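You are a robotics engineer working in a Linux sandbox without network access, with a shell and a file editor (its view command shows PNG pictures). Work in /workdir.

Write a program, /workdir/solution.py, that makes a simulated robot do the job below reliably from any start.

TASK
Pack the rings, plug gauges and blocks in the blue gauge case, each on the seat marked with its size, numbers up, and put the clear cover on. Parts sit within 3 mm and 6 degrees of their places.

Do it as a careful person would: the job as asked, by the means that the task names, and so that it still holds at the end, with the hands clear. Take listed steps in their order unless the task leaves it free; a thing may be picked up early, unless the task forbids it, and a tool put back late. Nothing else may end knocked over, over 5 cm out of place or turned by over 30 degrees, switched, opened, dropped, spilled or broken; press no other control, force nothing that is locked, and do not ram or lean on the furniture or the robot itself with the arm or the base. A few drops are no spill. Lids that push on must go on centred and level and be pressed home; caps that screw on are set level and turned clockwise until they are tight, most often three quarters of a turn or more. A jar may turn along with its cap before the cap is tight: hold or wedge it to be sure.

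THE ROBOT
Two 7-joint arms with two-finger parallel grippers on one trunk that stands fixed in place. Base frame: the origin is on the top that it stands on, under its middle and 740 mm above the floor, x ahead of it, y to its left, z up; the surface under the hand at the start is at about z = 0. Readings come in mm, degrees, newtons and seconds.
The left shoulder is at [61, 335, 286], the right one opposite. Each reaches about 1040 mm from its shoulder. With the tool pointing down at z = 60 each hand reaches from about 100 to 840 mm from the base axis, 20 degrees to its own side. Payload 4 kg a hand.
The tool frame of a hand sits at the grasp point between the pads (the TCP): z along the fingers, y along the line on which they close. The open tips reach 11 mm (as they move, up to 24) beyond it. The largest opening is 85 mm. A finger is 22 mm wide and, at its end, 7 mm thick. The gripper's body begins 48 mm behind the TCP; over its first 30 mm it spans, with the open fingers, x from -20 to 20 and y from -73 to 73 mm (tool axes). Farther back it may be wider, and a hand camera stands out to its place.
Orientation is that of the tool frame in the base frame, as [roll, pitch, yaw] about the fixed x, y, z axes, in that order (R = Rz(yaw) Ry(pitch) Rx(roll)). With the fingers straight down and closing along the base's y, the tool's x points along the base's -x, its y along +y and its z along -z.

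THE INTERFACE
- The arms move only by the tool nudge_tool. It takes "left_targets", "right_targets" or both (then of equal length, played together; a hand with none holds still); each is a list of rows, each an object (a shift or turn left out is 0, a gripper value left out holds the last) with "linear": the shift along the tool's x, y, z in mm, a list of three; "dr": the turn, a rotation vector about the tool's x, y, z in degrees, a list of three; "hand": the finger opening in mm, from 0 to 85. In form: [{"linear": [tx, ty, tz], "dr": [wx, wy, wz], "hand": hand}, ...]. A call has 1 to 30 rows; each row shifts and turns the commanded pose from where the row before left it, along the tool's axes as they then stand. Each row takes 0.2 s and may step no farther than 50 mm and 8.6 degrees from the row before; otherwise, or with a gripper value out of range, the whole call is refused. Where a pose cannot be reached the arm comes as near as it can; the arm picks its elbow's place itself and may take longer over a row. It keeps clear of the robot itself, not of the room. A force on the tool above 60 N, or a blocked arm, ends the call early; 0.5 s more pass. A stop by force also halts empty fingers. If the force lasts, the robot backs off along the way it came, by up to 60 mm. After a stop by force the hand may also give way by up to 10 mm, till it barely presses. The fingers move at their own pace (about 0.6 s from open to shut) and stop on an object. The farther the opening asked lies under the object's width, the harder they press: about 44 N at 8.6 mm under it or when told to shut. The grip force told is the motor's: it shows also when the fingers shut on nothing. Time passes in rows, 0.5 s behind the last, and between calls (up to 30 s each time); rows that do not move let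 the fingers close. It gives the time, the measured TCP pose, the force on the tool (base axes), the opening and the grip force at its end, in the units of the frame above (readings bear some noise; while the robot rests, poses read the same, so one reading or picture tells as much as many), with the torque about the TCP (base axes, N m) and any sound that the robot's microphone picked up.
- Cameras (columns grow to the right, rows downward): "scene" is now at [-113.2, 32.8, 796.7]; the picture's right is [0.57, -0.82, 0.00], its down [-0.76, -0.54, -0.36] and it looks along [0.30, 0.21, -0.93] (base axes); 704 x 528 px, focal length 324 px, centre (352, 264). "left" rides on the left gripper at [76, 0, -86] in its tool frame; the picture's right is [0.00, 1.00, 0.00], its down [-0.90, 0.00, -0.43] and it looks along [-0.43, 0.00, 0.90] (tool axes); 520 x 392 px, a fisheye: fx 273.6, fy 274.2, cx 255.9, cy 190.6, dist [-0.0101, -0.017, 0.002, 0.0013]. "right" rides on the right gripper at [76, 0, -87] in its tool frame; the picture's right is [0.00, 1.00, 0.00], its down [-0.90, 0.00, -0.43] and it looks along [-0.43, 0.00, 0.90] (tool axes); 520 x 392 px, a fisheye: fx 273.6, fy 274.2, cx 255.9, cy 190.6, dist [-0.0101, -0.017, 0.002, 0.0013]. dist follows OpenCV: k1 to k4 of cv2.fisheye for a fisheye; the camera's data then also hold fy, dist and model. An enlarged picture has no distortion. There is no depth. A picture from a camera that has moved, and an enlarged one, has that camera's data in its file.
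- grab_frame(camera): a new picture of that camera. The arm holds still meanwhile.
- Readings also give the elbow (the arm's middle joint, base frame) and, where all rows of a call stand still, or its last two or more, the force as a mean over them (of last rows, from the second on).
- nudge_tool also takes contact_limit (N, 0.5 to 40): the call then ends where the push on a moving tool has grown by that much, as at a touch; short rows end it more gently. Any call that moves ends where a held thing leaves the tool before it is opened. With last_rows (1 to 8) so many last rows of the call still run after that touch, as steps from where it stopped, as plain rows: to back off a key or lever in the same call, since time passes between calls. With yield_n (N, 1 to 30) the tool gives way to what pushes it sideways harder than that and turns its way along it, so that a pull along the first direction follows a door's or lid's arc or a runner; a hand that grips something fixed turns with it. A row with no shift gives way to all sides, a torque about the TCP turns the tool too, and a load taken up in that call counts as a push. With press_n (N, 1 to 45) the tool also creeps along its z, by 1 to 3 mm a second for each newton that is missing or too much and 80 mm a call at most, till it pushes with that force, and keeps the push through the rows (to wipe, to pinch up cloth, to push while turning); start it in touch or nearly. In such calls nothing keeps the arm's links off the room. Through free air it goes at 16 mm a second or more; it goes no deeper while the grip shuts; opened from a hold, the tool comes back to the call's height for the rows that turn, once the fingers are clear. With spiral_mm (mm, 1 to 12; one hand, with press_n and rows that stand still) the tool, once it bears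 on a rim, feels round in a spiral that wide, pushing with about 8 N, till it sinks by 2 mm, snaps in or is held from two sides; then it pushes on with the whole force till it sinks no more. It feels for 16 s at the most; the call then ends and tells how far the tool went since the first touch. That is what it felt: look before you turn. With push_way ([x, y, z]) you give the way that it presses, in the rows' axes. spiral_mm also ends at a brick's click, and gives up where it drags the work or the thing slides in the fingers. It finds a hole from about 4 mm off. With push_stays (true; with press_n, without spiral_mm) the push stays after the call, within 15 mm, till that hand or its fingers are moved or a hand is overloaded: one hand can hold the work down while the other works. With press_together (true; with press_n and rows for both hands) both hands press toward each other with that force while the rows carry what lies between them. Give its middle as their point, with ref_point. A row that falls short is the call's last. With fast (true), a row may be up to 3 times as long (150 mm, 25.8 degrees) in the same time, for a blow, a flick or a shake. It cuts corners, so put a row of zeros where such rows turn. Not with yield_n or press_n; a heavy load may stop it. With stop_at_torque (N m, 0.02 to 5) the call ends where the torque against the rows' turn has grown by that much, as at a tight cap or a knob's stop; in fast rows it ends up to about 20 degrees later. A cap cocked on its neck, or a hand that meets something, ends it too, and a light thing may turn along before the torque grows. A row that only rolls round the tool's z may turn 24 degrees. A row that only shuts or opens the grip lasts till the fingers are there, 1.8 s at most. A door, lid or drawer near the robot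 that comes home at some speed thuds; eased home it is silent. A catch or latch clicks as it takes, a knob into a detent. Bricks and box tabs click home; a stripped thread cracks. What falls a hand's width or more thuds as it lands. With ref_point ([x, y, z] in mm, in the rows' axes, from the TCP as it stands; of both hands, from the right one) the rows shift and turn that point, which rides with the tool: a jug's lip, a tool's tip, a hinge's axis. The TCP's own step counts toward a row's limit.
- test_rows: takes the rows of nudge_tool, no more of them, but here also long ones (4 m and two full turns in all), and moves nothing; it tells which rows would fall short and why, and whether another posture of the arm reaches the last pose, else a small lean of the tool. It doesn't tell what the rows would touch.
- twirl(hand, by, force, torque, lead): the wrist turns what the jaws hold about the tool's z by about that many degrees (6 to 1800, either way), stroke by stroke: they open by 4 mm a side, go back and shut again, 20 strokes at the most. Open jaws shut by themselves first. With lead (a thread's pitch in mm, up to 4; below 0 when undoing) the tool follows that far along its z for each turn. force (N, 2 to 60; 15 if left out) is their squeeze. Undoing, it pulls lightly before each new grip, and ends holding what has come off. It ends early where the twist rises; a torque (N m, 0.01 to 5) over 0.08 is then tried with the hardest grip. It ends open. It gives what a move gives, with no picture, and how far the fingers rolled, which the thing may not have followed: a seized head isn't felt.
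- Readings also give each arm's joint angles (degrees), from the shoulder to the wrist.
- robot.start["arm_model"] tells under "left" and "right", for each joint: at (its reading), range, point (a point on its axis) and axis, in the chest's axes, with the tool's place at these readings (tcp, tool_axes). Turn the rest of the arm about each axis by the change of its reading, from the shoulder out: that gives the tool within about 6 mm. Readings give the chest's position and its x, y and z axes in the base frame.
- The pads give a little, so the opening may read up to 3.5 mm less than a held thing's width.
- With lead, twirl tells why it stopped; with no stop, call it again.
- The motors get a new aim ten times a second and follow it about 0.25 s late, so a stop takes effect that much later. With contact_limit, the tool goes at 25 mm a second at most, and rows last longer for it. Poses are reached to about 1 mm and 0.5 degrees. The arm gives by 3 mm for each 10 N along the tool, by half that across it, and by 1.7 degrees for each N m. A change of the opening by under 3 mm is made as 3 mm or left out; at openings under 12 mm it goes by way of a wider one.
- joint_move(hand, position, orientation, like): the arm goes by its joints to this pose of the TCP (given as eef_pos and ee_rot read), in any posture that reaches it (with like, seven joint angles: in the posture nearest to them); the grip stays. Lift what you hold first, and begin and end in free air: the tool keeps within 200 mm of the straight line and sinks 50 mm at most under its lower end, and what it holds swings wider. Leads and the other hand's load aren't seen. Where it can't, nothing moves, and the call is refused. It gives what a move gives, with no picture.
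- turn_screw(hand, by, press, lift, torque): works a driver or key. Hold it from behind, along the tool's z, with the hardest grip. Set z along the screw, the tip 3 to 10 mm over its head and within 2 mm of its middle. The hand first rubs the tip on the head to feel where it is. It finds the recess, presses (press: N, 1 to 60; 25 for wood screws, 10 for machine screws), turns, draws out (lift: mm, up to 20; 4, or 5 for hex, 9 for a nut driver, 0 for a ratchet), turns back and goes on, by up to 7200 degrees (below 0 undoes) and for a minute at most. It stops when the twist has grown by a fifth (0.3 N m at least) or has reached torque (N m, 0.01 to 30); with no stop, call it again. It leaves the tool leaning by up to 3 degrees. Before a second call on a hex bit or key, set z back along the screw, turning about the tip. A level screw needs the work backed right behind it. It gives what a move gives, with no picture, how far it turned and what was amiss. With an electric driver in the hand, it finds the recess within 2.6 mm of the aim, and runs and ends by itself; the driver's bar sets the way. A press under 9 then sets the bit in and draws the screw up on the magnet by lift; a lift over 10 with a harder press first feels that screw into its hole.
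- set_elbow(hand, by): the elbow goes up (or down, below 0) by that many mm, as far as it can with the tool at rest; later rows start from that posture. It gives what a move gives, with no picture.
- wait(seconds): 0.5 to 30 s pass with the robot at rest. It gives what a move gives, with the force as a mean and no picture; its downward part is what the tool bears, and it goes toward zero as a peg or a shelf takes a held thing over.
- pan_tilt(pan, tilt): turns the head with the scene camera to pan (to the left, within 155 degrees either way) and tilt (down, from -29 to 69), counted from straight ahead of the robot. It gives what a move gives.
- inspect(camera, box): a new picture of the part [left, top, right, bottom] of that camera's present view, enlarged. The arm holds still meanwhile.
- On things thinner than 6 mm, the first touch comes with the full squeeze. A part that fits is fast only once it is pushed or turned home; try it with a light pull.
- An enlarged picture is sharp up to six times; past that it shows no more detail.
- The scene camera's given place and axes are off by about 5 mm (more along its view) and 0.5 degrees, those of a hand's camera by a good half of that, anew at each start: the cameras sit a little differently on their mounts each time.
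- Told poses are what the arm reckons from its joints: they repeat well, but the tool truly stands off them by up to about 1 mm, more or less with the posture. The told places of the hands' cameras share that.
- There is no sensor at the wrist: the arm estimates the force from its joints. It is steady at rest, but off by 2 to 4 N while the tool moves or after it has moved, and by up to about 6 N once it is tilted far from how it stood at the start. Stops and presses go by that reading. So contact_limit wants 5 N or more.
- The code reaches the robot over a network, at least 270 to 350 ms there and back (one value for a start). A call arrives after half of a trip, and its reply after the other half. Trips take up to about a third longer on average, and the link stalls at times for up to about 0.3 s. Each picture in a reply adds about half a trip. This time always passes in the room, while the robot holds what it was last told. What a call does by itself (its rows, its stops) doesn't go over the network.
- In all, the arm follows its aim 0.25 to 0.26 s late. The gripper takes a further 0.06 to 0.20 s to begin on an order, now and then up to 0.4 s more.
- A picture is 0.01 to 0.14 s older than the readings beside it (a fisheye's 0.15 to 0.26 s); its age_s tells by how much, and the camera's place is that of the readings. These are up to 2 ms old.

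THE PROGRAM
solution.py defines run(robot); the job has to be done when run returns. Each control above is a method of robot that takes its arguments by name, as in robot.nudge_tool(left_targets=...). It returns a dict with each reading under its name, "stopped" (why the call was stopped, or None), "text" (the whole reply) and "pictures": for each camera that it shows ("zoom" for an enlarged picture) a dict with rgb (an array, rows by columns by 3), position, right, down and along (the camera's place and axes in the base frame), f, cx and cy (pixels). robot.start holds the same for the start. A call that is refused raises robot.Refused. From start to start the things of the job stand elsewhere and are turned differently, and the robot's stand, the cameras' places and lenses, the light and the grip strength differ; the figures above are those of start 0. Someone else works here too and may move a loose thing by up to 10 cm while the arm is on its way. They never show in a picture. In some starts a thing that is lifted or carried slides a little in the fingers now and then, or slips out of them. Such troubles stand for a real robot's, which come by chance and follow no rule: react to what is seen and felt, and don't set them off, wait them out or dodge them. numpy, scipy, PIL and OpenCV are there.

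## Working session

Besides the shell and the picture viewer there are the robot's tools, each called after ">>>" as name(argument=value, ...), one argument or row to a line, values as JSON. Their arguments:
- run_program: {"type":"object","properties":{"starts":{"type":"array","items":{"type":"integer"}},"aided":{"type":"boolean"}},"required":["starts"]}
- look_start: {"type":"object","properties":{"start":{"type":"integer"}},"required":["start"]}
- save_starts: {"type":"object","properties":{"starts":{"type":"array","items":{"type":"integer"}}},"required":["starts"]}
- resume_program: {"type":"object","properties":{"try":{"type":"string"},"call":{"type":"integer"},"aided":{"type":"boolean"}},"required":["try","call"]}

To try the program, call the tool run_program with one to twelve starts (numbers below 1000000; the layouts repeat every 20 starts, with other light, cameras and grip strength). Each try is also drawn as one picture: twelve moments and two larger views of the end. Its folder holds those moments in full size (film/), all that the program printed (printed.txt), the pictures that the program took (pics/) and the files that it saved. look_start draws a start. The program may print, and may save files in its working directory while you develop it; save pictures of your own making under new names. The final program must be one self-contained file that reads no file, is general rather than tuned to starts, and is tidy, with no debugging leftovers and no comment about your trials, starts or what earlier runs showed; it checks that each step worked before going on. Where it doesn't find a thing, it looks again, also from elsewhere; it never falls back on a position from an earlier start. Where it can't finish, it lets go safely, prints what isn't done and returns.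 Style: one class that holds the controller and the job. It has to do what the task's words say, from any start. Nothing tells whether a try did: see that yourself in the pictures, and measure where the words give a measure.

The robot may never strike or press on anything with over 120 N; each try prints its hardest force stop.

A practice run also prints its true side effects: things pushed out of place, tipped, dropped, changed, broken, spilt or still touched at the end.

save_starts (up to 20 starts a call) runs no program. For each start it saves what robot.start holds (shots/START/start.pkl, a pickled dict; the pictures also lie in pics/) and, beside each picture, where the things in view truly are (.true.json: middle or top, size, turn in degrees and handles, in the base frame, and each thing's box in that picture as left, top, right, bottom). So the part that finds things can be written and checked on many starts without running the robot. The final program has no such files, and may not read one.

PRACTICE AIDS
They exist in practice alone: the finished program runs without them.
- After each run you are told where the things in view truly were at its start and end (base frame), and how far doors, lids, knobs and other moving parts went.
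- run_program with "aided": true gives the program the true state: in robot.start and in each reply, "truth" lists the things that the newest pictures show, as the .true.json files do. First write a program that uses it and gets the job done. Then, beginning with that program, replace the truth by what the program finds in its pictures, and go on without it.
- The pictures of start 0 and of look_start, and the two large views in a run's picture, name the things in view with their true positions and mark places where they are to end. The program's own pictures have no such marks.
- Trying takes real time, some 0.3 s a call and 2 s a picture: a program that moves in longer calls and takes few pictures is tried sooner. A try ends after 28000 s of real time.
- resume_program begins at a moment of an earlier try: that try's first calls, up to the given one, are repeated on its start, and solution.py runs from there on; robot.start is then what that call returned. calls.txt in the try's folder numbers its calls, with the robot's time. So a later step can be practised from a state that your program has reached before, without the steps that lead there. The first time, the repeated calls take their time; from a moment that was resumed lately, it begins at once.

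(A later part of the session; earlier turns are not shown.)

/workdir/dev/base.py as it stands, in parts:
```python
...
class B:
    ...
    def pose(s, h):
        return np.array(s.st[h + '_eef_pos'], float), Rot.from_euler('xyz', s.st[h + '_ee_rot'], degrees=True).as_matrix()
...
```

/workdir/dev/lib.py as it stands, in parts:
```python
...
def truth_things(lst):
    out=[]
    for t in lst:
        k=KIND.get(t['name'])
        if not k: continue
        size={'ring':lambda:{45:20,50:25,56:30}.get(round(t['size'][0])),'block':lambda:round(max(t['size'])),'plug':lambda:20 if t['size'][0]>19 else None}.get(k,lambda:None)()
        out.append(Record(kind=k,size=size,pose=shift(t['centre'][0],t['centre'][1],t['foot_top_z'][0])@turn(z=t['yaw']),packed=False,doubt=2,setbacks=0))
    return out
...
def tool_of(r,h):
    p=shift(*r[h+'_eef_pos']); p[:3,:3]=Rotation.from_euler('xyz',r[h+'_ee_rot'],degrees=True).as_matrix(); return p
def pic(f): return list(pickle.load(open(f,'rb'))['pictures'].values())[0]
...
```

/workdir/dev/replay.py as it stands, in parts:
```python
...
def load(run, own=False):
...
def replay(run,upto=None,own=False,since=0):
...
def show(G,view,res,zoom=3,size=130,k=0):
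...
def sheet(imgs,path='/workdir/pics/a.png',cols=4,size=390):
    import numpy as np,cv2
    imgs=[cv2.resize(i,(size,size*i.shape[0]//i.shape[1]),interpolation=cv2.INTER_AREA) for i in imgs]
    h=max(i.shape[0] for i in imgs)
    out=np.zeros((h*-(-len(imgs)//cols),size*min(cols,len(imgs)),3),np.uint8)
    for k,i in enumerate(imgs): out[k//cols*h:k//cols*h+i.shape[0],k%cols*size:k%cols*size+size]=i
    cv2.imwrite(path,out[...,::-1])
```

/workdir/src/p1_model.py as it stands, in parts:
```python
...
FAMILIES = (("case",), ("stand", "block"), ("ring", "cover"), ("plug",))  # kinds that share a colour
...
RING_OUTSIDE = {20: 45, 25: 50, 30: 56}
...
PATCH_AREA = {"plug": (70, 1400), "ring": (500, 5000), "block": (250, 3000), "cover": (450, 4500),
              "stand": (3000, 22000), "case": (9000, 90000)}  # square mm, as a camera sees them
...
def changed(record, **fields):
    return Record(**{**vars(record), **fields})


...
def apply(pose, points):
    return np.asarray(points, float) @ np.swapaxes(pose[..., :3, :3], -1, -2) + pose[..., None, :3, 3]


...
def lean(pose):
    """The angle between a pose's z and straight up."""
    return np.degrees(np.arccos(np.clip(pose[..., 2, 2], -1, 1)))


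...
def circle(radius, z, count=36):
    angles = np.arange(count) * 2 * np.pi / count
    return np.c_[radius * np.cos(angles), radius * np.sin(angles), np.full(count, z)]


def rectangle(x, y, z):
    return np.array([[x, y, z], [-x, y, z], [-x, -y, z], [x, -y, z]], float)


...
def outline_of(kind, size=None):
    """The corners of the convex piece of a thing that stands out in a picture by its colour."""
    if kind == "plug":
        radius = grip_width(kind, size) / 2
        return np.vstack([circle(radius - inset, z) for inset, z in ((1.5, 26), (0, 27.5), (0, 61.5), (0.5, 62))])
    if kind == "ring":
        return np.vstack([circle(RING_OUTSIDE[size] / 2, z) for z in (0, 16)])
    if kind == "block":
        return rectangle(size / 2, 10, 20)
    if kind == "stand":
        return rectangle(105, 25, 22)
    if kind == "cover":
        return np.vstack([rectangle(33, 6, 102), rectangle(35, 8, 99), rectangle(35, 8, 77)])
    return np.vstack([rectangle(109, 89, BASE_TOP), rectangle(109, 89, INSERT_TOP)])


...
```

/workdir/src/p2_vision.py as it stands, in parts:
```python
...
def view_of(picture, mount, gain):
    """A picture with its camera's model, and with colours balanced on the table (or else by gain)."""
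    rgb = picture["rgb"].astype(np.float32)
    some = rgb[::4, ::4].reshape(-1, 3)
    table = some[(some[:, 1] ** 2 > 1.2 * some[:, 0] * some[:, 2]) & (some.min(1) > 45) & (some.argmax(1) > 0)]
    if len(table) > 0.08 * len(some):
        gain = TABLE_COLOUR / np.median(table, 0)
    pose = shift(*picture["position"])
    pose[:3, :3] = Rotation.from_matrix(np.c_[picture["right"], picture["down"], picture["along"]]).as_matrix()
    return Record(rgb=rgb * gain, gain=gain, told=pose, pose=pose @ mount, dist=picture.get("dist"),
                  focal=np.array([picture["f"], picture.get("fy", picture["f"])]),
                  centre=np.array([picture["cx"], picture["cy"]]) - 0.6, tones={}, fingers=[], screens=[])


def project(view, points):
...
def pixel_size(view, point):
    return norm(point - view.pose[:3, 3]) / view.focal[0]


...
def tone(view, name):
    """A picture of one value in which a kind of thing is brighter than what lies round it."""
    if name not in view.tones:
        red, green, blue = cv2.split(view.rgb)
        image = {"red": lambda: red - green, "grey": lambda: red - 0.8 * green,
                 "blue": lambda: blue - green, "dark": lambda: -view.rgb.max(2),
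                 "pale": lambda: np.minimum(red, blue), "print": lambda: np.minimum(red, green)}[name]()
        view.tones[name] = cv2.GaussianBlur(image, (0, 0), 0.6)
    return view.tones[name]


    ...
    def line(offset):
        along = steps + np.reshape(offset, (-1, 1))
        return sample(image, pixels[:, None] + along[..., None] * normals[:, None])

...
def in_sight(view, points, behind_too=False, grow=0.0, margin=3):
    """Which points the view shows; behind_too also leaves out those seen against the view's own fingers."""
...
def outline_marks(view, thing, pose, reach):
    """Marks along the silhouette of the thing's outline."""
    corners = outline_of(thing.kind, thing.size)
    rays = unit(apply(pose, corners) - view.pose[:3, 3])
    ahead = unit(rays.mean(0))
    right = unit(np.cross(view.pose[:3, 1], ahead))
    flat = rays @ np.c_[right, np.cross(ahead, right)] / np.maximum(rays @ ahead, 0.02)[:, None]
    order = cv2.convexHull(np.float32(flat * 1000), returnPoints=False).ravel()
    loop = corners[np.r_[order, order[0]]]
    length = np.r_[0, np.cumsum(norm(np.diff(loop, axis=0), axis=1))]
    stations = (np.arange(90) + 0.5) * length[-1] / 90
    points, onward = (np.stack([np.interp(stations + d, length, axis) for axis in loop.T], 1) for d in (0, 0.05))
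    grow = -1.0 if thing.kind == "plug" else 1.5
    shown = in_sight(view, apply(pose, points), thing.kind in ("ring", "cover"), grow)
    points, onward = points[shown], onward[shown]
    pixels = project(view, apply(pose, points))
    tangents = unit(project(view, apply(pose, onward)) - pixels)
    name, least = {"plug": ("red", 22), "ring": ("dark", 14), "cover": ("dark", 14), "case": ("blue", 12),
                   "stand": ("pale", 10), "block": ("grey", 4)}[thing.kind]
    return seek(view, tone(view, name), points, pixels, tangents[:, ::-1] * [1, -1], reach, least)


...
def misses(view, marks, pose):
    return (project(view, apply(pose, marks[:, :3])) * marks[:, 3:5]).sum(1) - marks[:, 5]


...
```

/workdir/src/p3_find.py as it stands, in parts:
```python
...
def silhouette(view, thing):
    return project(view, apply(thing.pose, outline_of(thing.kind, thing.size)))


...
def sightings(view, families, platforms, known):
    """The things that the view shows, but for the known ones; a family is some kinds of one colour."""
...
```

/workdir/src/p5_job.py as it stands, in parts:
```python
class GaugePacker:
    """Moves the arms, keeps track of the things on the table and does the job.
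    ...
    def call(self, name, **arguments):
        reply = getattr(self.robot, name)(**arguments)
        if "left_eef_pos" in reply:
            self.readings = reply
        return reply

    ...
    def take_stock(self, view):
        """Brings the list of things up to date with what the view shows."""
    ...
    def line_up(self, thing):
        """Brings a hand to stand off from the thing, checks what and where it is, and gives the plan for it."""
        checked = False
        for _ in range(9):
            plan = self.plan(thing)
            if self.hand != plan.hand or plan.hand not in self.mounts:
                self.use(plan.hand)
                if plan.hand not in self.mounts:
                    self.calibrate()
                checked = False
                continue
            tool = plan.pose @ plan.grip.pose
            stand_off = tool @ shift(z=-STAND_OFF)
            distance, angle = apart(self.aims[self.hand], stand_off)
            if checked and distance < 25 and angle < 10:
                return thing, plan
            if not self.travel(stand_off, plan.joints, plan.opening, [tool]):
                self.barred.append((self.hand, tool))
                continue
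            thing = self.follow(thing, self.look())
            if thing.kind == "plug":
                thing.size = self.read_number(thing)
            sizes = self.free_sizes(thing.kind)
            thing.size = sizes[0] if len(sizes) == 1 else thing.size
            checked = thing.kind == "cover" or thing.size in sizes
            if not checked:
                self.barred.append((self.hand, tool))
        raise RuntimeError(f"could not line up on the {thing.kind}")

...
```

```bash
cd /workdir; cat $(ls -d runs/* | tail -1)/dev.txt | cut -c1-170 | head -120
```

```text
[9 11s] survey ca(334,214) st(231,-54) bl40(149,-138) bl55(128,123) ri20(539,-179) ri25(403,23) ri30(315,4) pl(492,-38) pl(361,-156) pl20(309,-278) pl(128,35) co(380,535)
[9 11s] == block 55 [128. 123.   0.]
[21 36s] calibrated right [1.4, 2.3, 4.7] r[-0.2, 0.0, -0.0] case [333.7, 200.0, 0.0] r[0.0, 0.0, 90.3] [12, 14, 17, 20]
[28 44s] lined up block 55 right tilt 0 cost 0.4 direct True [128.4 112.2  -0. ] TRUE-EST [0.6, 0.8, 0.0] tilt 0 (est 0.0) dyaw -0.1 [ 61.  29. -29.  97.  16.  58. -76.]
[30 47s]   fit take block s0.86 n90 labels 0 moved [0.3, -0.4, -0.0] r[0.0, 0.0, 0.2]
[34 53s]   held s0.93 n37 w20.0 change [0.5, 0.6, 0.0] r[-0.0, 0.0, -0.0] TRUE-EST [1.4, -0.2, -0.0] tilt 0 (est 0.0) dyaw -0.3
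[38 59s]   held s0.82 n40 w20.0 change [0.6, -1.1, 0.0] r[-0.0, 0.0, -0.0] TRUE-EST [1.5, -0.2, -0.4] tilt 0 (est 0.2) dyaw -0.3
[38 59s]   held s0.87 n38 w20.0 change [0.1, -0.9, 1.1] r[0.0, -0.5, -0.2] TRUE-EST [1.4, 0.5, 0.7] tilt 0 (est 0.6) dyaw -0.5
[38 59s]   fit insert case s1.00 n62 labels 3 moved [0.0, -0.1, 0.3] r[-0.0, -0.0, -0.1]
[40 63s]   stopped: stopped in row 5 (right hand): the force on the tool changed by as much as was asked; the commanded pose now l
[42 65s]   held s0.94 n37 w20.0 change [0.1, -0.0, -0.0] r[-0.0, -0.0, 0.0] TRUE-EST [1.6, -0.0, 0.5] tilt 1 (est 0.4) dyaw -0.3
[42 65s]   fit insert case s1.00 n62 labels 3 moved [0.3, -0.2, 0.3] r[-0.0, -0.0, -0.1]
[44 69s]   inserted; foot-seat [ 0.2 -0.1 -1.1] seat shift [0.3 0.3 0.3] F [0.0, -0.6, -2.4]
[47 72s]   fit pack block s0.98 n90 labels 0 moved [-0.3, 0.2, -0.1] r[0.0, 0.0, -0.2]
[47 72s]   done True TRUE-EST [1.3, -0.3, -0.3] tilt 0 (est 0.0) dyaw -0.2
[47 72s] == block 40 [ 146. -149.   -0.]
[54 77s] lined up block 40 right tilt 15 cost 1.4 direct True [ 146.5 -147.7   -0. ] TRUE-EST [0.5, -0.3, 0.0] tilt 0 (est 0.0) dyaw -0.9 [ 32.  20. -51. 120.  18.  64.  
[56 81s]   fit take block s0.92 n90 labels 0 moved [0.2, -0.4, -0.0] r[0.0, 0.0, -0.4]
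[60 86s]   held s0.86 n39 w20.0 change [0.3, -1.6, 0.0] r[0.0, 0.0, -0.0] TRUE-EST [1.5, -0.5, 0.1] tilt 0 (est 0.0) dyaw -0.4
[64 92s]   held s0.83 n39 w20.0 change [0.0, -0.1, 0.0] r[0.0, 0.0, -0.0] TRUE-EST [1.7, -0.2, 0.1] tilt 0 (est 0.2) dyaw -0.4
[64 92s]   fit insert case s1.00 n63 labels 6 moved [-0.2, 0.4, 0.1] r[-0.0, -0.0, -0.0]
[66 96s]   inserted; foot-seat [0.  0.2 0.1] seat shift [-0.4 -0.2  0.1] F [-0.5, 0.1, 0.1]
[69 99s]   fit pack block s0.99 n90 labels 0 moved [0.1, 0.0, -0.0] r[-0.0, -0.0, 0.2]
[69 99s]   done True TRUE-EST [1.5, 0.2, -0.1] tilt 0 (est 0.0) dyaw -0.2
[69 99s] == plug 20 [ 305. -290.   -0.]
[75 104s]   read 20
[81 110s]   read 20
[87 114s]   read 20
[89 114s] lined up plug 20 right tilt 0 cost 3.8 direct True [ 304.8 -289.4   -0. ] TRUE-EST [0.2, 0.4, 0.0] tilt 0 (est 0.0) [-18.   1. -28. 127.   1.  53.  25.]
[91 119s]   fit take plug s0.62 n90 labels 0 moved [-0.2, -0.5, -0.0] r[-0.0, -0.0, 0.0]
[95 124s]   held s0.23 n90 w20.0 change [0.5, -0.7, -0.0] r[-0.0, 0.0, 0.0] TRUE-EST [0.3, -0.9, 0.0] tilt 1 (est 0.0)
[99 132s]   held s0.24 n90 w20.0 change [0.0, 0.3, 0.0] r[-0.0, -0.0, -0.0] TRUE-EST [0.4, -0.6, 0.3] tilt 0 (est 0.2)
[99 132s]   held s0.31 n90 w20.0 change [-2.3, 0.3, 2.3] r[-0.1, 0.9, 0.0] TRUE-EST [2.3, -0.6, 2.6] tilt 0 (est 0.7)
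[99 132s]   fit insert case s1.00 n66 labels 5 moved [0.4, -0.0, 0.5] r[0.0, -0.0, -0.1]
[101 137s]   inserted; foot-seat [-0.6  0.2 -0.3] seat shift [0.1 0.5 0.5] F [-3.6, -1.3, -0.4]
[104 140s]   fit pack plug s0.86 n90 labels 0 moved [-0.2, 0.3, -0.3] r[-0.0, -0.0, -0.0]
[104 140s]   done True TRUE-EST [1.6, -0.2, -0.5] tilt 0 (est 0.0)
[104 140s] == plug 20 [ 304. -290.   -0.]
[110 146s]   read None
[116 151s]   read 17
[122 156s]   read 17
[128 160s]   read 17
[134 165s]   read 17
[140 169s]   read 17
[146 173s]   read 17
[152 178s]   read 17
[158 182s]   read 17
[158 182s] SETBACK could not line up on the plug
[160 185s] recovered ca(334,200) st(229,-66) ri20(533,-191) ri25(399,10) ri30(312,-8) pl(487,-51) pl(357,-168) pl(127,23) co(380,535) bl55(717,505) pl17(357,-166) bl55(24
[160 185s] == plug None [ 357. -168.   -0.]
[166 188s]   read 17
[168 188s] lined up plug 17 right tilt 0 cost 1.4 direct True [ 357. -168.   -0.] TRUE-EST [1.0, 1.0, 0.0] tilt 0 (est 0.0) [  25.   12.   -4.  114.    1.   55. -122.]
[170 193s]   fit take plug s0.79 n90 labels 0 moved [0.6, -0.0, -0.0] r[-0.0, -0.0, 0.0]
[174 198s]   held s0.33 n63 w16.7 change [0.5, 1.3, 0.0] r[0.0, -0.0, -0.0] TRUE-EST [1.3, 0.8, -0.0] tilt 0 (est 0.0)
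[178 205s]   held s0.22 n64 w16.7 change [0.2, -0.0, 0.0] r[0.0, -0.0, -0.0] TRUE-EST [1.8, 1.0, -0.2] tilt 0 (est 0.1)
[178 205s]   held s0.37 n64 w16.7 change [0.0, -0.1, 0.5] r[-0.0, -2.1, -0.0] TRUE-EST [2.3, 0.0, 0.3] tilt 0 (est 2.2)
[178 205s]   fit insert case s1.00 n64 labels 5 moved [0.1, 0.5, -0.2] r[0.0, 0.0, -0.1]
[180 210s]   inserted; foot-seat [-0.1  0.5 -0.2] seat shift [-0.4  0.1 -0.2] F [-2.9, 2.1, -0.3]
[183 213s]   fit pack plug s0.86 n90 labels 0 moved [-0.2, -0.3, -0.2] r[0.0, -0.0, 0.1]
[183 213s]   done True TRUE-EST [1.9, 0.2, 0.2] tilt 0 (est 0.0)
[183 213s] == plug 17 [ 357. -167.   -0.]
[188 218s] SETBACK the plug is no longer where it was
[190 220s] recovered ca(334,200) st(229,-66) ri20(533,-192) ri25(399,10) ri30(312,-8) pl(486,-51) pl(125,24) co(380,535) bl55(717,505) bl55(247,-165,22) bl40(380,171,36) 
[190 220s] == plug None [125.  24.  -0.]
[196 225s]   read 14
[198 225s] lined up plug 14 right tilt 0 cost 0.4 direct True [125.1  24.4  -0. ] TRUE-EST [1.9, 0.6, 0.0] tilt 0 (est 0.0) [ 47.  19. -42. 110.  16.  57. -60.]
[200 229s]   fit take plug s0.76 n90 labels 0 moved [-0.9, -0.1, -0.0] r[-0.0, -0.0, 0.0]
[204 235s]   held s0.28 n90 w16.7 change [0.7, 0.2, 0.0] r[-0.0, -0.0, 0.0] TRUE-EST [0.5, 0.7, -0.0] tilt 0 (est 0.0)
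[208 240s]   held s0.29 n90 w16.7 change [0.1, -0.5, 0.0] r[-0.0, -0.0, 0.0] TRUE-EST [0.7, 0.1, 0.1] tilt 0 (est 0.1)
[208 240s]   held s0.33 n90 w16.7 change [-2.1, -0.6, 2.2] r[-0.1, 1.8, 0.0] TRUE-EST [1.7, 1.1, 2.2] tilt 0 (est 1.9)
[208 240s]   fit insert case s1.00 n61 labels 5 moved [0.1, 0.2, 0.1] r[-0.0, 0.0, -0.0]
[210 245s]   inserted; foot-seat [ 0.2 -0.4 -1.2] seat shift [-0.2  0.1  0.1] F [-0.7, -0.7, -0.1]
[213 248s]   fit pack plug s0.96 n90 labels 0 moved [0.2, -0.1, -0.3] r[0.0, -0.0, 0.1]
[213 248s]   done True TRUE-EST [1.4, 0.2, -0.1] tilt 0 (est 0.0)
[213 248s] == plug None [486. -51.  -0.]
[219 252s]   read 12
[225 256s]   read 12
[231 260s]   read 12
[237 264s]   read 12
[243 267s]   read 12
[249 271s]   read 12
[255 275s]   read 12
[257 275s] lined up plug 12 right tilt 0 cost 0.2 direct True [488.  -52.2  -0. ] TRUE-EST [0.0, 1.2, 0.0] tilt 0 (est 0.0) [  4.  43. -55.  81.  35.  74.  47.]
[259 279s]   fit take plug s0.73 n90 labels 0 moved [-0.3, -0.3, -0.0] r[-0.0, -0.0, 0.0]
[263 285s]   held s0.33 n64 w16.7 change [1.3, -1.6, 0.0] r[0.0, -0.0, -0.0] TRUE-EST [1.4, -0.7, 0.0] tilt 0 (est 0.0)
[267 290s]   held s0.33 n62 w16.7 change [-0.2, -0.2, 0.0] r[0.0, -0.0, 0.0] TRUE-EST [2.3, 0.2, -0.3] tilt 0 (est 0.1)
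[267 290s]   held s0.41 n69 w16.7 change [-3.0, 0.2, 3.3] r[-0.0, 1.1, 0.0] TRUE-EST [1.3, 2.3, 3.0] tilt 0 (est 1.1)
[267 290s]   fit insert case s0.99 n66 labels 4 moved [0.1, 0.4, 0.7] r[-0.0, 0.0, -0.1]
[269 295s]   inserted; foot-seat [ 0.5 -1.3 -1.1] seat shift [-0.5  0.2  0.7] F [-1.1, -2.8, 0.8]
[272 298s]   fit pack plug s0.96 n90 labels 0 moved [0.0, 0.2, -0.3] r[-0.0, -0.0, 0.1]
[272 298s]   done True TRUE-EST [1.4, 0.1, -0.7] tilt 0 (est 0.0)
[272 298s] == ring 30 [313.  -9.  -0.]
[279 304s] lined up ring 30 right tilt 0 cost 1.4 direct True [311.7  -7.8  -0. ] TRUE-EST [1.3, -0.2, 0.0] tilt 0 (est 0.0) [ 30.  26. -30. 104.  15.  54. -53.]
[281 308s]   fit take ring s0.70 n90 labels 0 moved [0.2, 0.2, -0.0] r[-0.0, 0.0, -0.0]
[285 314s]   held s0.37 n57 w54.4 change [0.3, -0.9, 0.0] r[-0.0, 0.0, -0.0] TRUE-EST [1.5, -0.8, 0.0] tilt 0 (est 0.0)
[289 319s]   held s0.56 n57 w54.4 change [-0.9, 0.2, 0.0] r[0.0, 0.0, 0.0] TRUE-EST [1.3, 0.1, -0.1] tilt 0 (est 0.4)
[289 319s]   held s0.66 n58 w54.4 change [-1.5, 0.1, 1.0] r[0.0, 0.8, 0.0] TRUE-EST [1.6, 0.5, 1.0] tilt 0 (est 1.0)
[289 319s]   fit insert case s1.00 n40 labels 1 moved [-0.3, -0.7, -0.0] r[-0.0, 0.0, -0.0]
[291 324s]   inserted; foot-seat [-0.6 -0.1 -0.3] seat shift [ 0.7 -0.3 -0. ] F [-2.8, -1.3, -0.3]
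[294 327s]   fit pack ring s0.26 n90 labels 0 moved [0.1, -0.1, 0.1] r[-0.0, 0.0, -0.1]
[294 327s] SETBACK the ring does not sit in its seat
[297 330s] recovered ca(334,200) st(230,-66) ri20(534,-193) ri25(399,10) co(380,535) bl55(717,505) bl40(376,237,36) bl55(254,-9,22) ri30(379,269,36)
[297 330s] == ring 25 [399.  10.   0.]
[304 335s] lined up ring 25 right tilt 0 cost 0.4 direct True [399.9   9.3  -0. ] TRUE-EST [1.1, -0.3, 0.0] tilt 0 (est 0.0) [ 18.  38. -44.  90.  29.  64.  21.]
[306 338s]   fit take ring s0.77 n90 labels 0 moved [-0.2, -0.3, -0.0] r[0.0, 0.0, 0.0]
[310 344s]   held s0.36 n58 w50.0 change [0.4, -0.5, 0.0] r[0.0, 0.0, 0.0] TRUE-EST [0.8, -0.8, 0.0] tilt 0 (est 0.0)
[314 350s]   held s0.60 n59 w50.0 change [-0.8, -0.7, 0.0] r[0.0, 0.0, -0.0] TRUE-EST [1.3, 0.7, 0.9] tilt 0 (est 0.3)
[314 350s]   held s0.92 n61 w50.0 change [-1.6, -0.6, 1.1] r[0.1, 0.9, -0.0] TRUE-EST [1.3, 1.3, 2.0] tilt 0 (est 0.6)
[314 350s]   fit insert case s1.00 n61 labels 5 moved [-0.2, -0.4, 0.4] r[0.0, -0.0, -0.0]
[316 354s]   inserted; foot-seat [-0.3 -0.3  0.5] seat shift [ 0.4 -0.2  0.4] F [-1.4, -2.6, -0.4]
[319 357s]   fit pack ring s0.33 n90 labels 0 moved [-0.3, -0.1, 0.1] r[-0.0, -0.0, -0.0]
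[319 357s] SETBACK the ring does not sit in its seat
[322 360s] recovered ca(334,200) st(231,-66) ri20(534,-193) co(380,535) bl55(717,505) bl55(254,-9,22) ri30(379,269,36) ri25(379,195,36)
[322 360s] == ring 20 [ 534. -193.   -0.]
[334 369s] lined up ring 20 right tilt 0 cost 0.3 direct True [ 533.4 -192.5   -0. ] TRUE-EST [0.6, -0.5, 0.0] tilt 0 (est 0.0) [  2.  34. -22.  88.  14.  61. -27.]
[336 372s]   fit take ring s0.71 n90 labels 0 moved [0.5, -0.2, -0.0] r[-0.0, 0.0, 0.0]
[340 378s]   held s0.37 n53 w43.6 change [1.0, -1.0, 0.0] r[0.0, 0.0, -0.0] TRUE-EST [0.2, -0.7, -0.0] tilt 0 (est 0.0)
[344 384s]   held s0.41 n53 w43.6 change [-0.8, -0.0, 0.0] r[0.0, 0.0, -0.0] TRUE-EST [1.5, 0.1, -0.3] tilt 0 (est 0.3)
[344 384s]   held s0.78 n55 w43.6 change [-2.3, 0.5, 2.1] r[-0.0, 0.2, -0.0] TRUE-EST [2.2, 1.5, 1.8] tilt 0 (est 0.4)
[344 384s]   fit insert case s1.00 n65 labels 7 moved [-0.8, -0.1, -0.4] r[-0.0, 0.0, 0.0]
```

```bash
cd /workdir/dev; cat > fits.py <<'E'
import sys; from replay import *
run=sys.argv[1]; calls=[int(c) for c in sys.argv[2].split(',')]; kind=sys.argv[3] if len(sys.argv)>3 else 'any'
G,job,fits,log=replay(run,max(calls),own=len(sys.argv)<5,since=min(calls))
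sel=[f for f in fits if f[0] in calls and (kind=='any' and 'explain' not in f[5] and f[2].kind!='case' or f[2].kind==kind)]
sel=[f for k,f in enumerate(sel) if kind!='any' or k==0 or sel[k-1][0]!=f[0]]
for f in sel: print(f[0],f[5],f[2].kind,f[3].size,round(f[3].score,2),f[3].seen)
def z(f):
    import numpy as np
    s=np.ptp(G['silhouette'](f[1][0],f[3]),axis=0).max()*1.35
    return show(G,f[1][0],f[3],390/s,s)
sheet([z(f) for f in sel[:12]])
E
python3 fits.py 011 91,95,99,104,174,178,281,285,289,294,314,319 | tail -12
```

```text
91 settle<take plug 20 0.62 90
95 held<held plug 20 0.23 90
99 held<held plug 20 0.24 90
104 pack<pack plug 20 0.86 90
174 held<held plug 17 0.33 63
178 held<held plug 17 0.22 64
281 settle<take ring 30 0.7 90
285 held<held ring 30 0.37 57
289 held<held ring 30 0.56 57
294 pack<pack ring 30 0.26 90
314 held<held ring 25 0.6 59
319 pack<pack ring 25 0.33 90
```

View /workdir/pics/a.png

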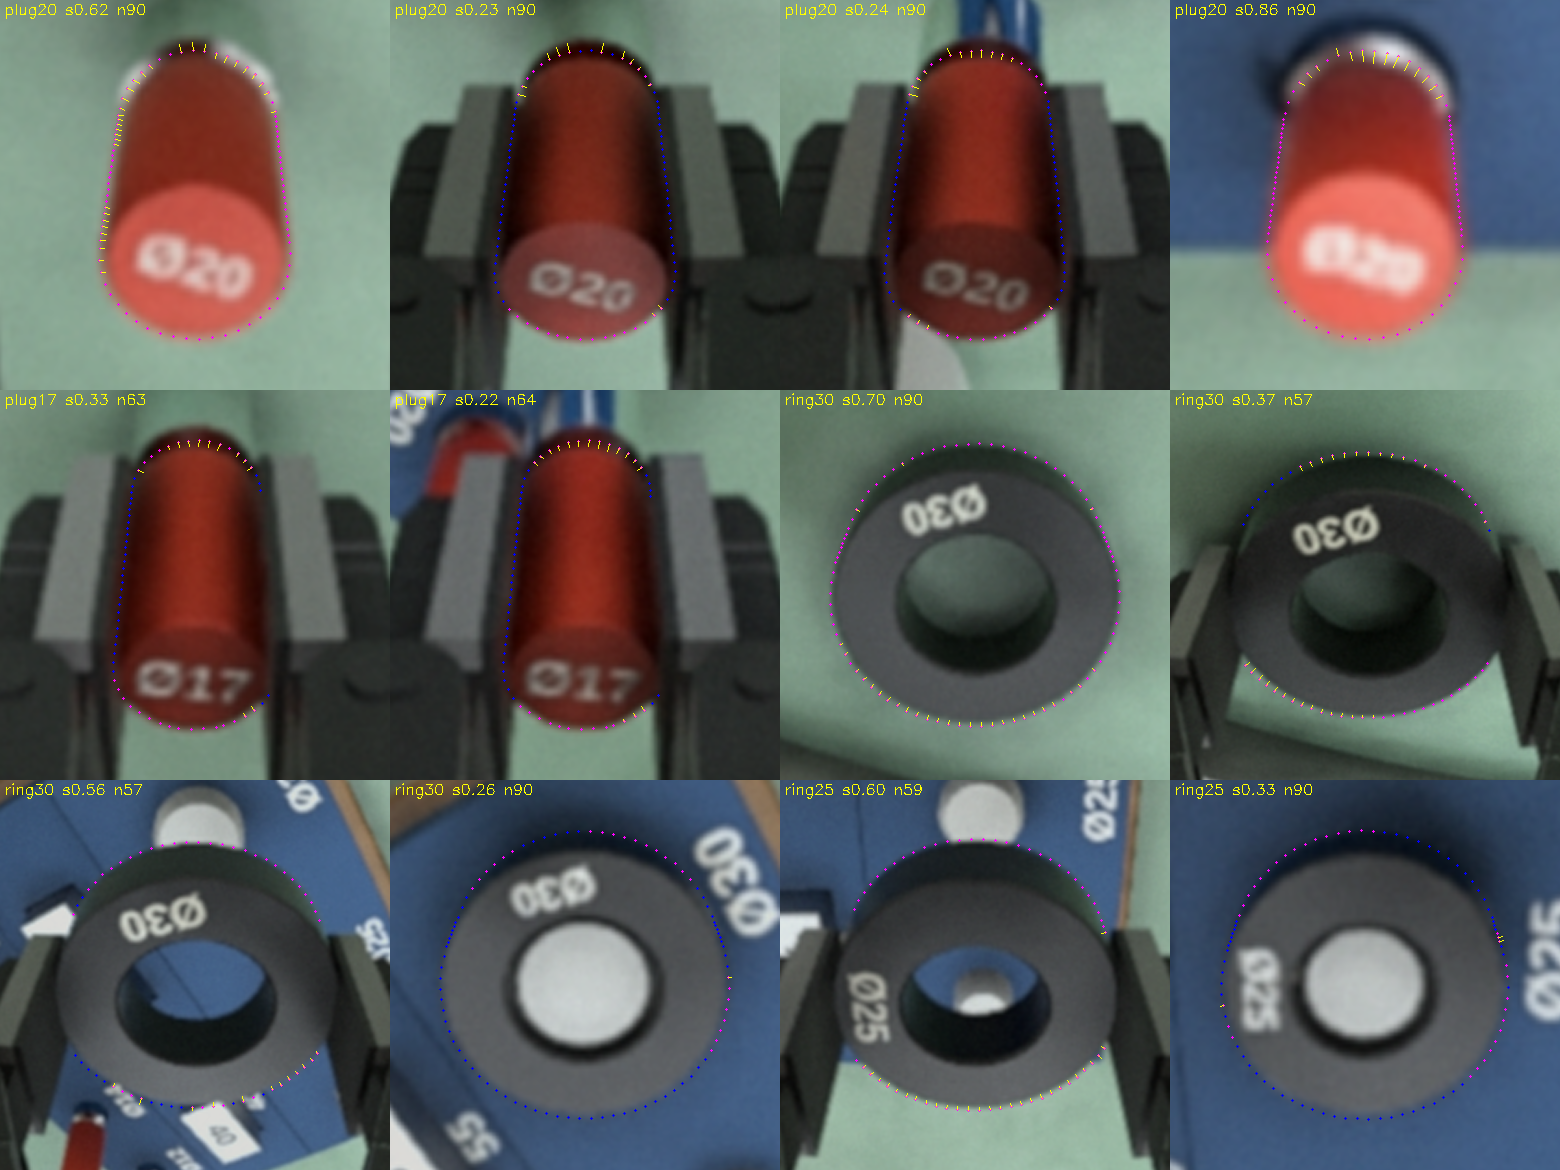

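```bash
cd /workdir; python3 - <<'E'
s=open('src/p2_vision.py').read()
s=s.replace('"dark": lambda: -view.rgb.max(2)','"dark": lambda: 0.75 * red - np.maximum(green, blue)')
s=s.replace('"ring": ("dark", 14), "cover": ("dark", 14)','"ring": ("dark", 7), "cover": ("dark", 7)').replace('("red", 22)','("red", 14)')
s=s.replace('''    points, onward = points[shown], onward[shown]
    pixels = project(view, apply(pose, points))
    tangents''','''    if thing.kind == "plug":
        shown &= points[:, 2] > 31  # the shank mirrors the handle's lower end
    points, onward = points[shown], onward[shown]
    pixels = project(view, apply(pose, points))
    tangents''')
open('src/p2_vision.py','w').write(s)
E
cat > dev/t_hold.py <<'E'
import sys; from replay import *
import numpy as np
run=sys.argv[1]; G,job,fits,log=replay(run,int(sys.argv[2]),own=True)
N={}; exec(SRC,N); L=1e-3; imgs=[]; last=None
for c,views,thing,out,a,who in fits:
    if who.split('<')[0] not in('held','pack') and who!='settle<take' or c==last: continue
    last=c; v=views[0]; v.tones={}
    k=c
    while 'left_eef_pos' not in log[k][2]: k-=1
    r=log[k][2]; h='right'
    tool=N['shift'](*r[h+'_eef_pos']); tool[:3,:3]=N['Rotation'].from_euler('xyz',r[h+'_ee_rot'],degrees=True).as_matrix()
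    o=N['fit']([v],thing,[3,3,L,L,L,L if thing.kind!='block' else 2],3,tool if 'held' in who else np.eye(4))
    w=N['fit']([v],thing,[3,3,5,L,L,L if thing.kind!='block' else 2],3,tool if 'held' in who else np.eye(4))
    e=N['misses'](v,o.marks[0],o.pose)[o.marks[0][:,6]>0]
    print(c,who[:12],thing.kind,thing.size,f's{o.score:.2f} n{o.seen} mean {e.mean():.2f} sd {e.std():.2f}','in tool',np.round((np.linalg.inv(tool)@o.pose)[:3,3],1),'| z free',f's{w.score:.2f}',np.round((np.linalg.inv(tool)@w.pose)[:3,3],1))
    if c in (95,99,281,285,289,294,314,319):
        s=np.ptp(N['silhouette'](v,o),axis=0).max()*1.35; imgs.append(show(N,v,o,300/s,s))
sheet(imgs,size=300)
E
cd dev; python3 t_hold.py 011 350 | grep -v Trying
```

```text
end
30 settle<take block 55 s0.00 n0 mean nan sd nan in tool [224.  -63.3  48.2] | z free s0.00 [224.  -63.3  48.2]
34 held<held block 55 s0.94 n38 mean 0.12 sd 0.32 in tool [ 0.3  0.5 32.7] | z free s0.95 [ 0.1  0.5 33.2]
38 held<held block 55 s0.87 n42 mean 0.33 sd 0.36 in tool [ 0.9 -1.1 32.7] | z free s0.93 [ 0.5 -1.1 33.5]
42 held<held block 55 s0.97 n40 mean 0.03 sd 0.24 in tool [ 0.2 -0.9 33.8] | z free s0.97 [ 0.2 -0.9 33.7]
47 pack<pack block 55 s0.98 n90 mean 0.13 sd 0.22 in tool [ -1.1  -0.5 113.2] | z free s0.98 [ -1.3  -0.5 113.7]
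56 settle<take block 40 s0.00 n0 mean nan sd nan in tool [288.3 157.  -26. ] | z free s0.00 [288.3 157.  -26. ]
60 held<held block 40 s0.87 n39 mean 0.33 sd 0.40 in tool [ 5.3 -0.6 36.6] | z free s0.94 [ 4.6 -0.8 37.6]
64 held<held block 40 s0.81 n39 mean 0.45 sd 0.38 in tool [ 5.3 -0.8 36.6] | z free s0.91 [ 4.5 -0.9 37.9]
69 pack<pack block 40 s0.99 n90 mean 0.04 sd 0.19 in tool [ 25.9  -1.1 113.8] | z free s0.99 [ 25.9  -1.1 113.9]
91 settle<take plug 20 s0.00 n0 mean nan sd nan in tool [ 292.5 -488.3   78.7] | z free s0.00 [ 292.5 -488.3   78.7]
95 held<held plug 20 s0.27 n66 mean 0.48 sd 0.76 in tool [ 0.8 -0.1 56.5] | z free s0.37 [-3.6 -0.3 60.7]
99 held<held plug 20 s0.23 n66 mean 0.30 sd 0.56 in tool [ 1.   0.2 56.5] | z free s0.26 [-1.   0.3 58.5]
104 pack<pack plug 20 s1.00 n66 mean 0.09 sd 0.13 in tool [  1.3   0.5 138.5] | z free s1.00 [  0.8   0.5 139.5]
170 settle<take plug 17 s0.00 n0 mean nan sd nan in tool [-387.2  113.9   83.6] | z free s0.00 [-387.2  113.9   83.6]
174 held<held plug 17 s0.69 n68 mean -0.42 sd 0.77 in tool [ 0.7  0.5 56.7] | z free s0.81 [ 3.   0.6 54.4]
178 held<held plug 17 s0.40 n42 mean 0.32 sd 0.57 in tool [ 0.8  1.3 56.7] | z free s0.45 [-1.2  1.1 58.7]
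183 pack<pack plug 17 s1.00 n68 mean 0.04 sd 0.12 in tool [ -4.6   1.  137.3] | z free s1.00 [ -4.9   1.  137.9]
200 settle<take plug 14 s0.00 n0 mean nan sd nan in tool [202.2 -37.3  80.2] | z free s0.00 [202.2 -37.3  80.2]
204 held<held plug 14 s0.24 n67 mean 0.53 sd 0.89 in tool [ 1.1 -0.3 54.8] | z free s0.36 [-3.8 -0.3 59.4]
208 held<held plug 14 s0.27 n67 mean 0.51 sd 0.81 in tool [ 1.  -0.4 54.8] | z free s0.36 [-2.9 -0.6 58.5]
213 pack<pack plug 14 s1.00 n68 mean 0.11 sd 0.14 in tool [  2.9  -1.2 135.9] | z free s1.00 [  2.2  -1.2 137.3]
259 settle<take plug 12 s0.00 n0 mean nan sd nan in tool [ 232.8 -158.6   79.9] | z free s0.00 [ 232.8 -158.6   79.9]
263 held<held plug 12 s0.41 n43 mean 0.34 sd 0.63 in tool [ 1.7 -1.  56.2] | z free s0.44 [-1.5 -1.  59.3]
267 held<held plug 12 s0.37 n41 mean 0.43 sd 0.77 in tool [ 1.5 -1.4 56.2] | z free s0.42 [-1.2 -1.1 59. ]
272 pack<pack plug 12 s0.99 n68 mean 0.14 sd 0.17 in tool [  1.2  -1.1 138.9] | z free s1.00 [  0.4  -1.1 140.6]
281 settle<take ring 30 s0.00 n0 mean nan sd nan in tool [ 162.  -232.9   30.7] | z free s0.00 [ 162.  -232.9   30.7]
285 held<held ring 30 s0.38 n57 mean 0.98 sd 0.80 in tool [ 0.2 -0.6 22.5] | z free s0.79 [-1.4  0.2 24.5]
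289 held<held ring 30 s0.55 n57 mean 0.73 sd 0.70 in tool [-0.7 -0.3 22.5] | z free s0.86 [-1.3 -0.3 24. ]
294 pack<pack ring 30 s0.77 n90 mean 0.29 sd 0.53 in tool [  0.3  -1.2 103.1] | z free s0.79 [ -0.3  -1.2 104.2]
306 settle<take ring 25 s0.00 n0 mean nan sd nan in tool [186.  -11.9  31.7] | z free s0.00 [186.  -11.9  31.7]
310 held<held ring 25 s0.46 n58 mean 0.90 sd 1.05 in tool [ 0.9 -0.8 24.5] | z free s0.69 [-1.1 -0.9 26.5]
314 held<held ring 25 s0.59 n59 mean 0.69 sd 0.53 in tool [-0.3 -0.8 24.5] | z free s0.96 [-1.  -0.9 26. ]
319 pack<pack ring 25 s0.71 n90 mean 0.41 sd 0.58 in tool [  1.2  -0.8 106.1] | z free s0.77 [  0.3  -0.9 107.8]
336 settle<take ring 20 s0.00 n0 mean nan sd nan in tool [-123.7 -331.4   33.9] | z free s0.00 [-123.7 -331.4   33.9]
340 held<held ring 20 s0.38 n53 mean 1.04 sd 0.82 in tool [-0.4 -0.4 24.8] | z free s0.79 [-2.3  0.4 27.3]
344 held<held ring 20 s0.51 n52 mean 0.83 sd 0.83 in tool [-1.8  0.2 24.8] | z free s0.86 [-2.8  0.2 27. ]
349 pack<pack ring 20 s0.87 n90 mean 0.24 sd 0.51 in tool [ -2.5  -0.6 106.2] | z free s0.87 [ -2.9  -0.6 107.2]/workdir/dev/t_hold.py:15: RuntimeWarning: Mean of empty slice.
  print(c,who[:12],thing.kind,thing.size,f's{o.score:.2f} n{o.seen} mean {e.mean():.2f} sd {e.std():.2f}','in tool',np.round((np.linalg.inv(tool)@o.pose)[:3,3],1),'| z free',f's{w.score:.2f}',np.round((np.linalg.inv(tool)@w.pose)[:3,3],1))
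numpy/_core/_methods.py:144: RuntimeWarning: invalid value encountered in scalar divide
  ret = ret.dtype.type(ret / rcount)
numpy/_core/_methods.py:222: RuntimeWarning: Degrees of freedom <= 0 for slice
  ret = _var(a, axis=axis, dtype=dtype, out=out, ddof=ddof,
numpy/_core/_methods.py:180: RuntimeWarning: invalid value encountered in divide
  arrmean = um.true_divide(arrmean, div, out=arrmean,
numpy/_core/_methods.py:214: RuntimeWarning: invalid value encountered in scalar divide
  ret = ret.dtype.type(ret / rcount)
```

```bash
cd /workdir; python3 - <<'E'
s=open('src/p1_model.py').read()
s=s.replace('''        return np.vstack([circle(RING_OUTSIDE[size] / 2, z) for z in (0, 16)])''','''        radius = RING_OUTSIDE[size] / 2
        return np.vstack([circle(radius - inset, z) for inset, z in ((0.7, 0), (0, 0.7), (0, 15.3), (0.7, 16))])''')
s=s.replace("return rectangle(size / 2, 10, 20)","return rectangle(size / 2 - 0.1, 9.9, 20)")
open('src/p1_model.py','w').write(s)
s=open('src/p2_vision.py').read()
s=s.replace('''    grow = -1.0 if thing.kind == "plug" else 1.5
    shown = in_sight(view, apply(pose, points), thing.kind in ("ring", "cover"), grow)
''','''    shown = in_sight(view, apply(pose, points), behind_too=True, grow=1.5)
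''')
open('src/p2_vision.py','w').write(s)
E
cat > dev/t_sight.py <<'E'
"""collect views given to take_stock in a run (cache), then test the current sightings on them"""
import sys,os; from replay import *
import numpy as np
def cache(run):
    f=f'/tmp/views_{run}.pkl'
    if os.path.exists(f): return pickle.load(open(f,'rb'))
    os.chdir('/tmp'); G,r,log=load(run,True); out=[]; ts=G['GaugePacker'].take_stock
    import copy
    def take(self,view):
        v=copy.copy(view); v.tones={}; v.rgb=v.rgb.astype(np.float16)
        k=r.i
        tr=log[k][2].get('truth') if not isinstance(log[k][2],str) else None
        out.append((k,v,copy.deepcopy([t for t in self.things]),tr,bool(self.mounts))); ts(self,view)
    G['GaugePacker'].take_stock=take
    try: G['Dev'](r).run()
    except End: pass
    pickle.dump(out,open(f,'wb')); return out
if __name__=='__main__':
    from lib import *
    import lib
    imgs=[]; n=0; good=[]
    for run in sys.argv[1].split(','):
      allv=cache(run); everything=[t for _,_,_,tr,_ in allv for t in truth_things(tr or [])]
      for k,v,things,tr,cal in allv[:int(sys.argv[2])]:
        v.rgb=v.rgb.astype(np.float32)
        g=GaugePacker.__new__(GaugePacker); g.things=things; g.mounts={'x':1} if cal else {}; g.unseen=np.zeros((0,3))
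        found=[]; s0=lib.sightings
        def spy(*a): r=s0(*a); found.extend(r); return r
        lib.sightings=spy; g.take_stock(v); lib.sightings=s0
        for f in found:
            c=[t for t in everything if t.kind==f.kind and norm(t.pose[:3,3]-f.pose[:3,3])<20 and lean(f.pose)<5 and (f.kind not in('ring','block') or f.size==t.size)]
            if c: good.append((f.kind,f.score,f.seen)); continue
            print(run,k,f.kind,f.size,np.round(f.pose[:3,3]),f'lean {lean(f.pose):.0f} s{f.score:.2f} n{f.seen} px{pixel_size(v,f.pose[:3,3]):.1f}')
            s=max(60,np.ptp(silhouette(v,f),axis=0).max()*2); imgs.append(show(vars(lib),v,f,200/s,s))
    for kind in PATCH_AREA:
        sc=[s for k,s,n in good if k==kind]
        if sc: print(kind,len(sc),np.round(np.percentile(sc,[0,10,25,50]),2))
    if imgs: sheet(imgs[:24],cols=8,size=200)
E
cd dev; python3 t_sight.py 011 40 | grep -v Trying | grep -v "^Not"
```

```text
011 8 stand None [231.  -3.   0.] lean 0 s0.68 n76 px1.4
011 21 block 55 [717. 505.  -0.] lean 0 s0.59 n74 px2.2
011 121 block 55 [ 250. -160.   22.] lean 0 s0.66 n68 px1.2
011 133 block 40 [380. 171.  36.] lean 0 s0.66 n90 px1.6
011 133 block 40 [376. 237.  36.] lean 0 s0.62 n67 px1.8
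011 145 block 55 [ 247. -165.   22.] lean 0 s0.66 n72 px1.1
011 188 block 55 [254.  -9.  22.] lean 0 s0.62 n73 px1.4
011 236 stand None [231. -15.  -0.] lean 0 s0.70 n75 px1.5
011 352 stand None [230.  19.  -0.] lean 0 s0.68 n66 px1.4
011 357 ring 25 [382. 268.  36.] lean 0 s0.49 n63 px1.0
plug 48 [0.58 0.86 0.89 0.93]
ring 68 [0.85 0.87 0.9  0.95]
block 11 [0.94 0.94 0.98 0.99]
cover 1 [0.4 0.4 0.4 0.4]
stand 19 [0.96 0.98 0.99 1.  ]
case 2 [0.56 0.56 0.57 0.57]
```

View /workdir/pics/a.png

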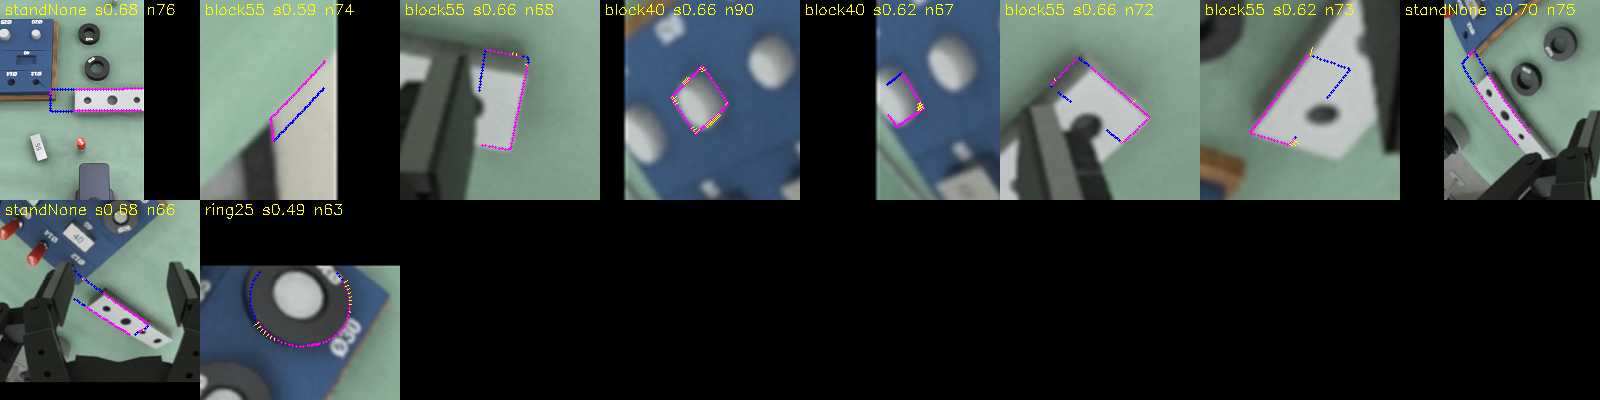

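```bash
cd /workdir/dev; cat > t_big.py <<'E'
from t_sight import *
from lib import *
import lib
imgs=[]
for k,v,things,tr,cal in cache(sys.argv[1])[:int(sys.argv[2])]:
    v.rgb=v.rgb.astype(np.float32)
    for f in sightings(v,FAMILIES[:1]+FAMILIES[2:3],[],[]):
        if f.kind in('case','cover'):
            print(k,f.kind,round(f.score,2),f.seen)
            kind=f.kind; f2=changed(f); c=project(v,f.pose[None,:3,3]+[0,0,30])[0]; s=330/pixel_size(v,f.pose[:3,3])
            m=f.marks[0]; px=project(v,apply(f.pose,m[:,:3])); e=misses(v,m,f.pose); zoom=500/s
            M=np.array([[zoom,0,zoom*(s/2-c[0])],[0,zoom,zoom*(s/2-c[1])]],float)
            img=cv2.warpAffine(np.clip(v.rgb,0,255).astype(np.uint8),M,(500,500),flags=cv2.INTER_CUBIC)
            for p,mm,ee in zip(px,m,e):
                a=M@np.r_[p,1]; b=M@np.r_[p-ee*mm[3:5],1]
                cv2.circle(img,tuple(np.int32(a)),1,(255,0,255) if mm[6] else (0,0,255),-1)
                if mm[6] and abs(ee)>0.8: cv2.line(img,tuple(np.int32(a)),tuple(np.int32(b)),(255,255,0),1)
            imgs.append(img)
sheet(imgs[:3],cols=3,size=500)
E
python3 t_big.py 011 3
```

```text
7 case 0.56 90
8 case 0.58 90
8 cover 0.4 149
```

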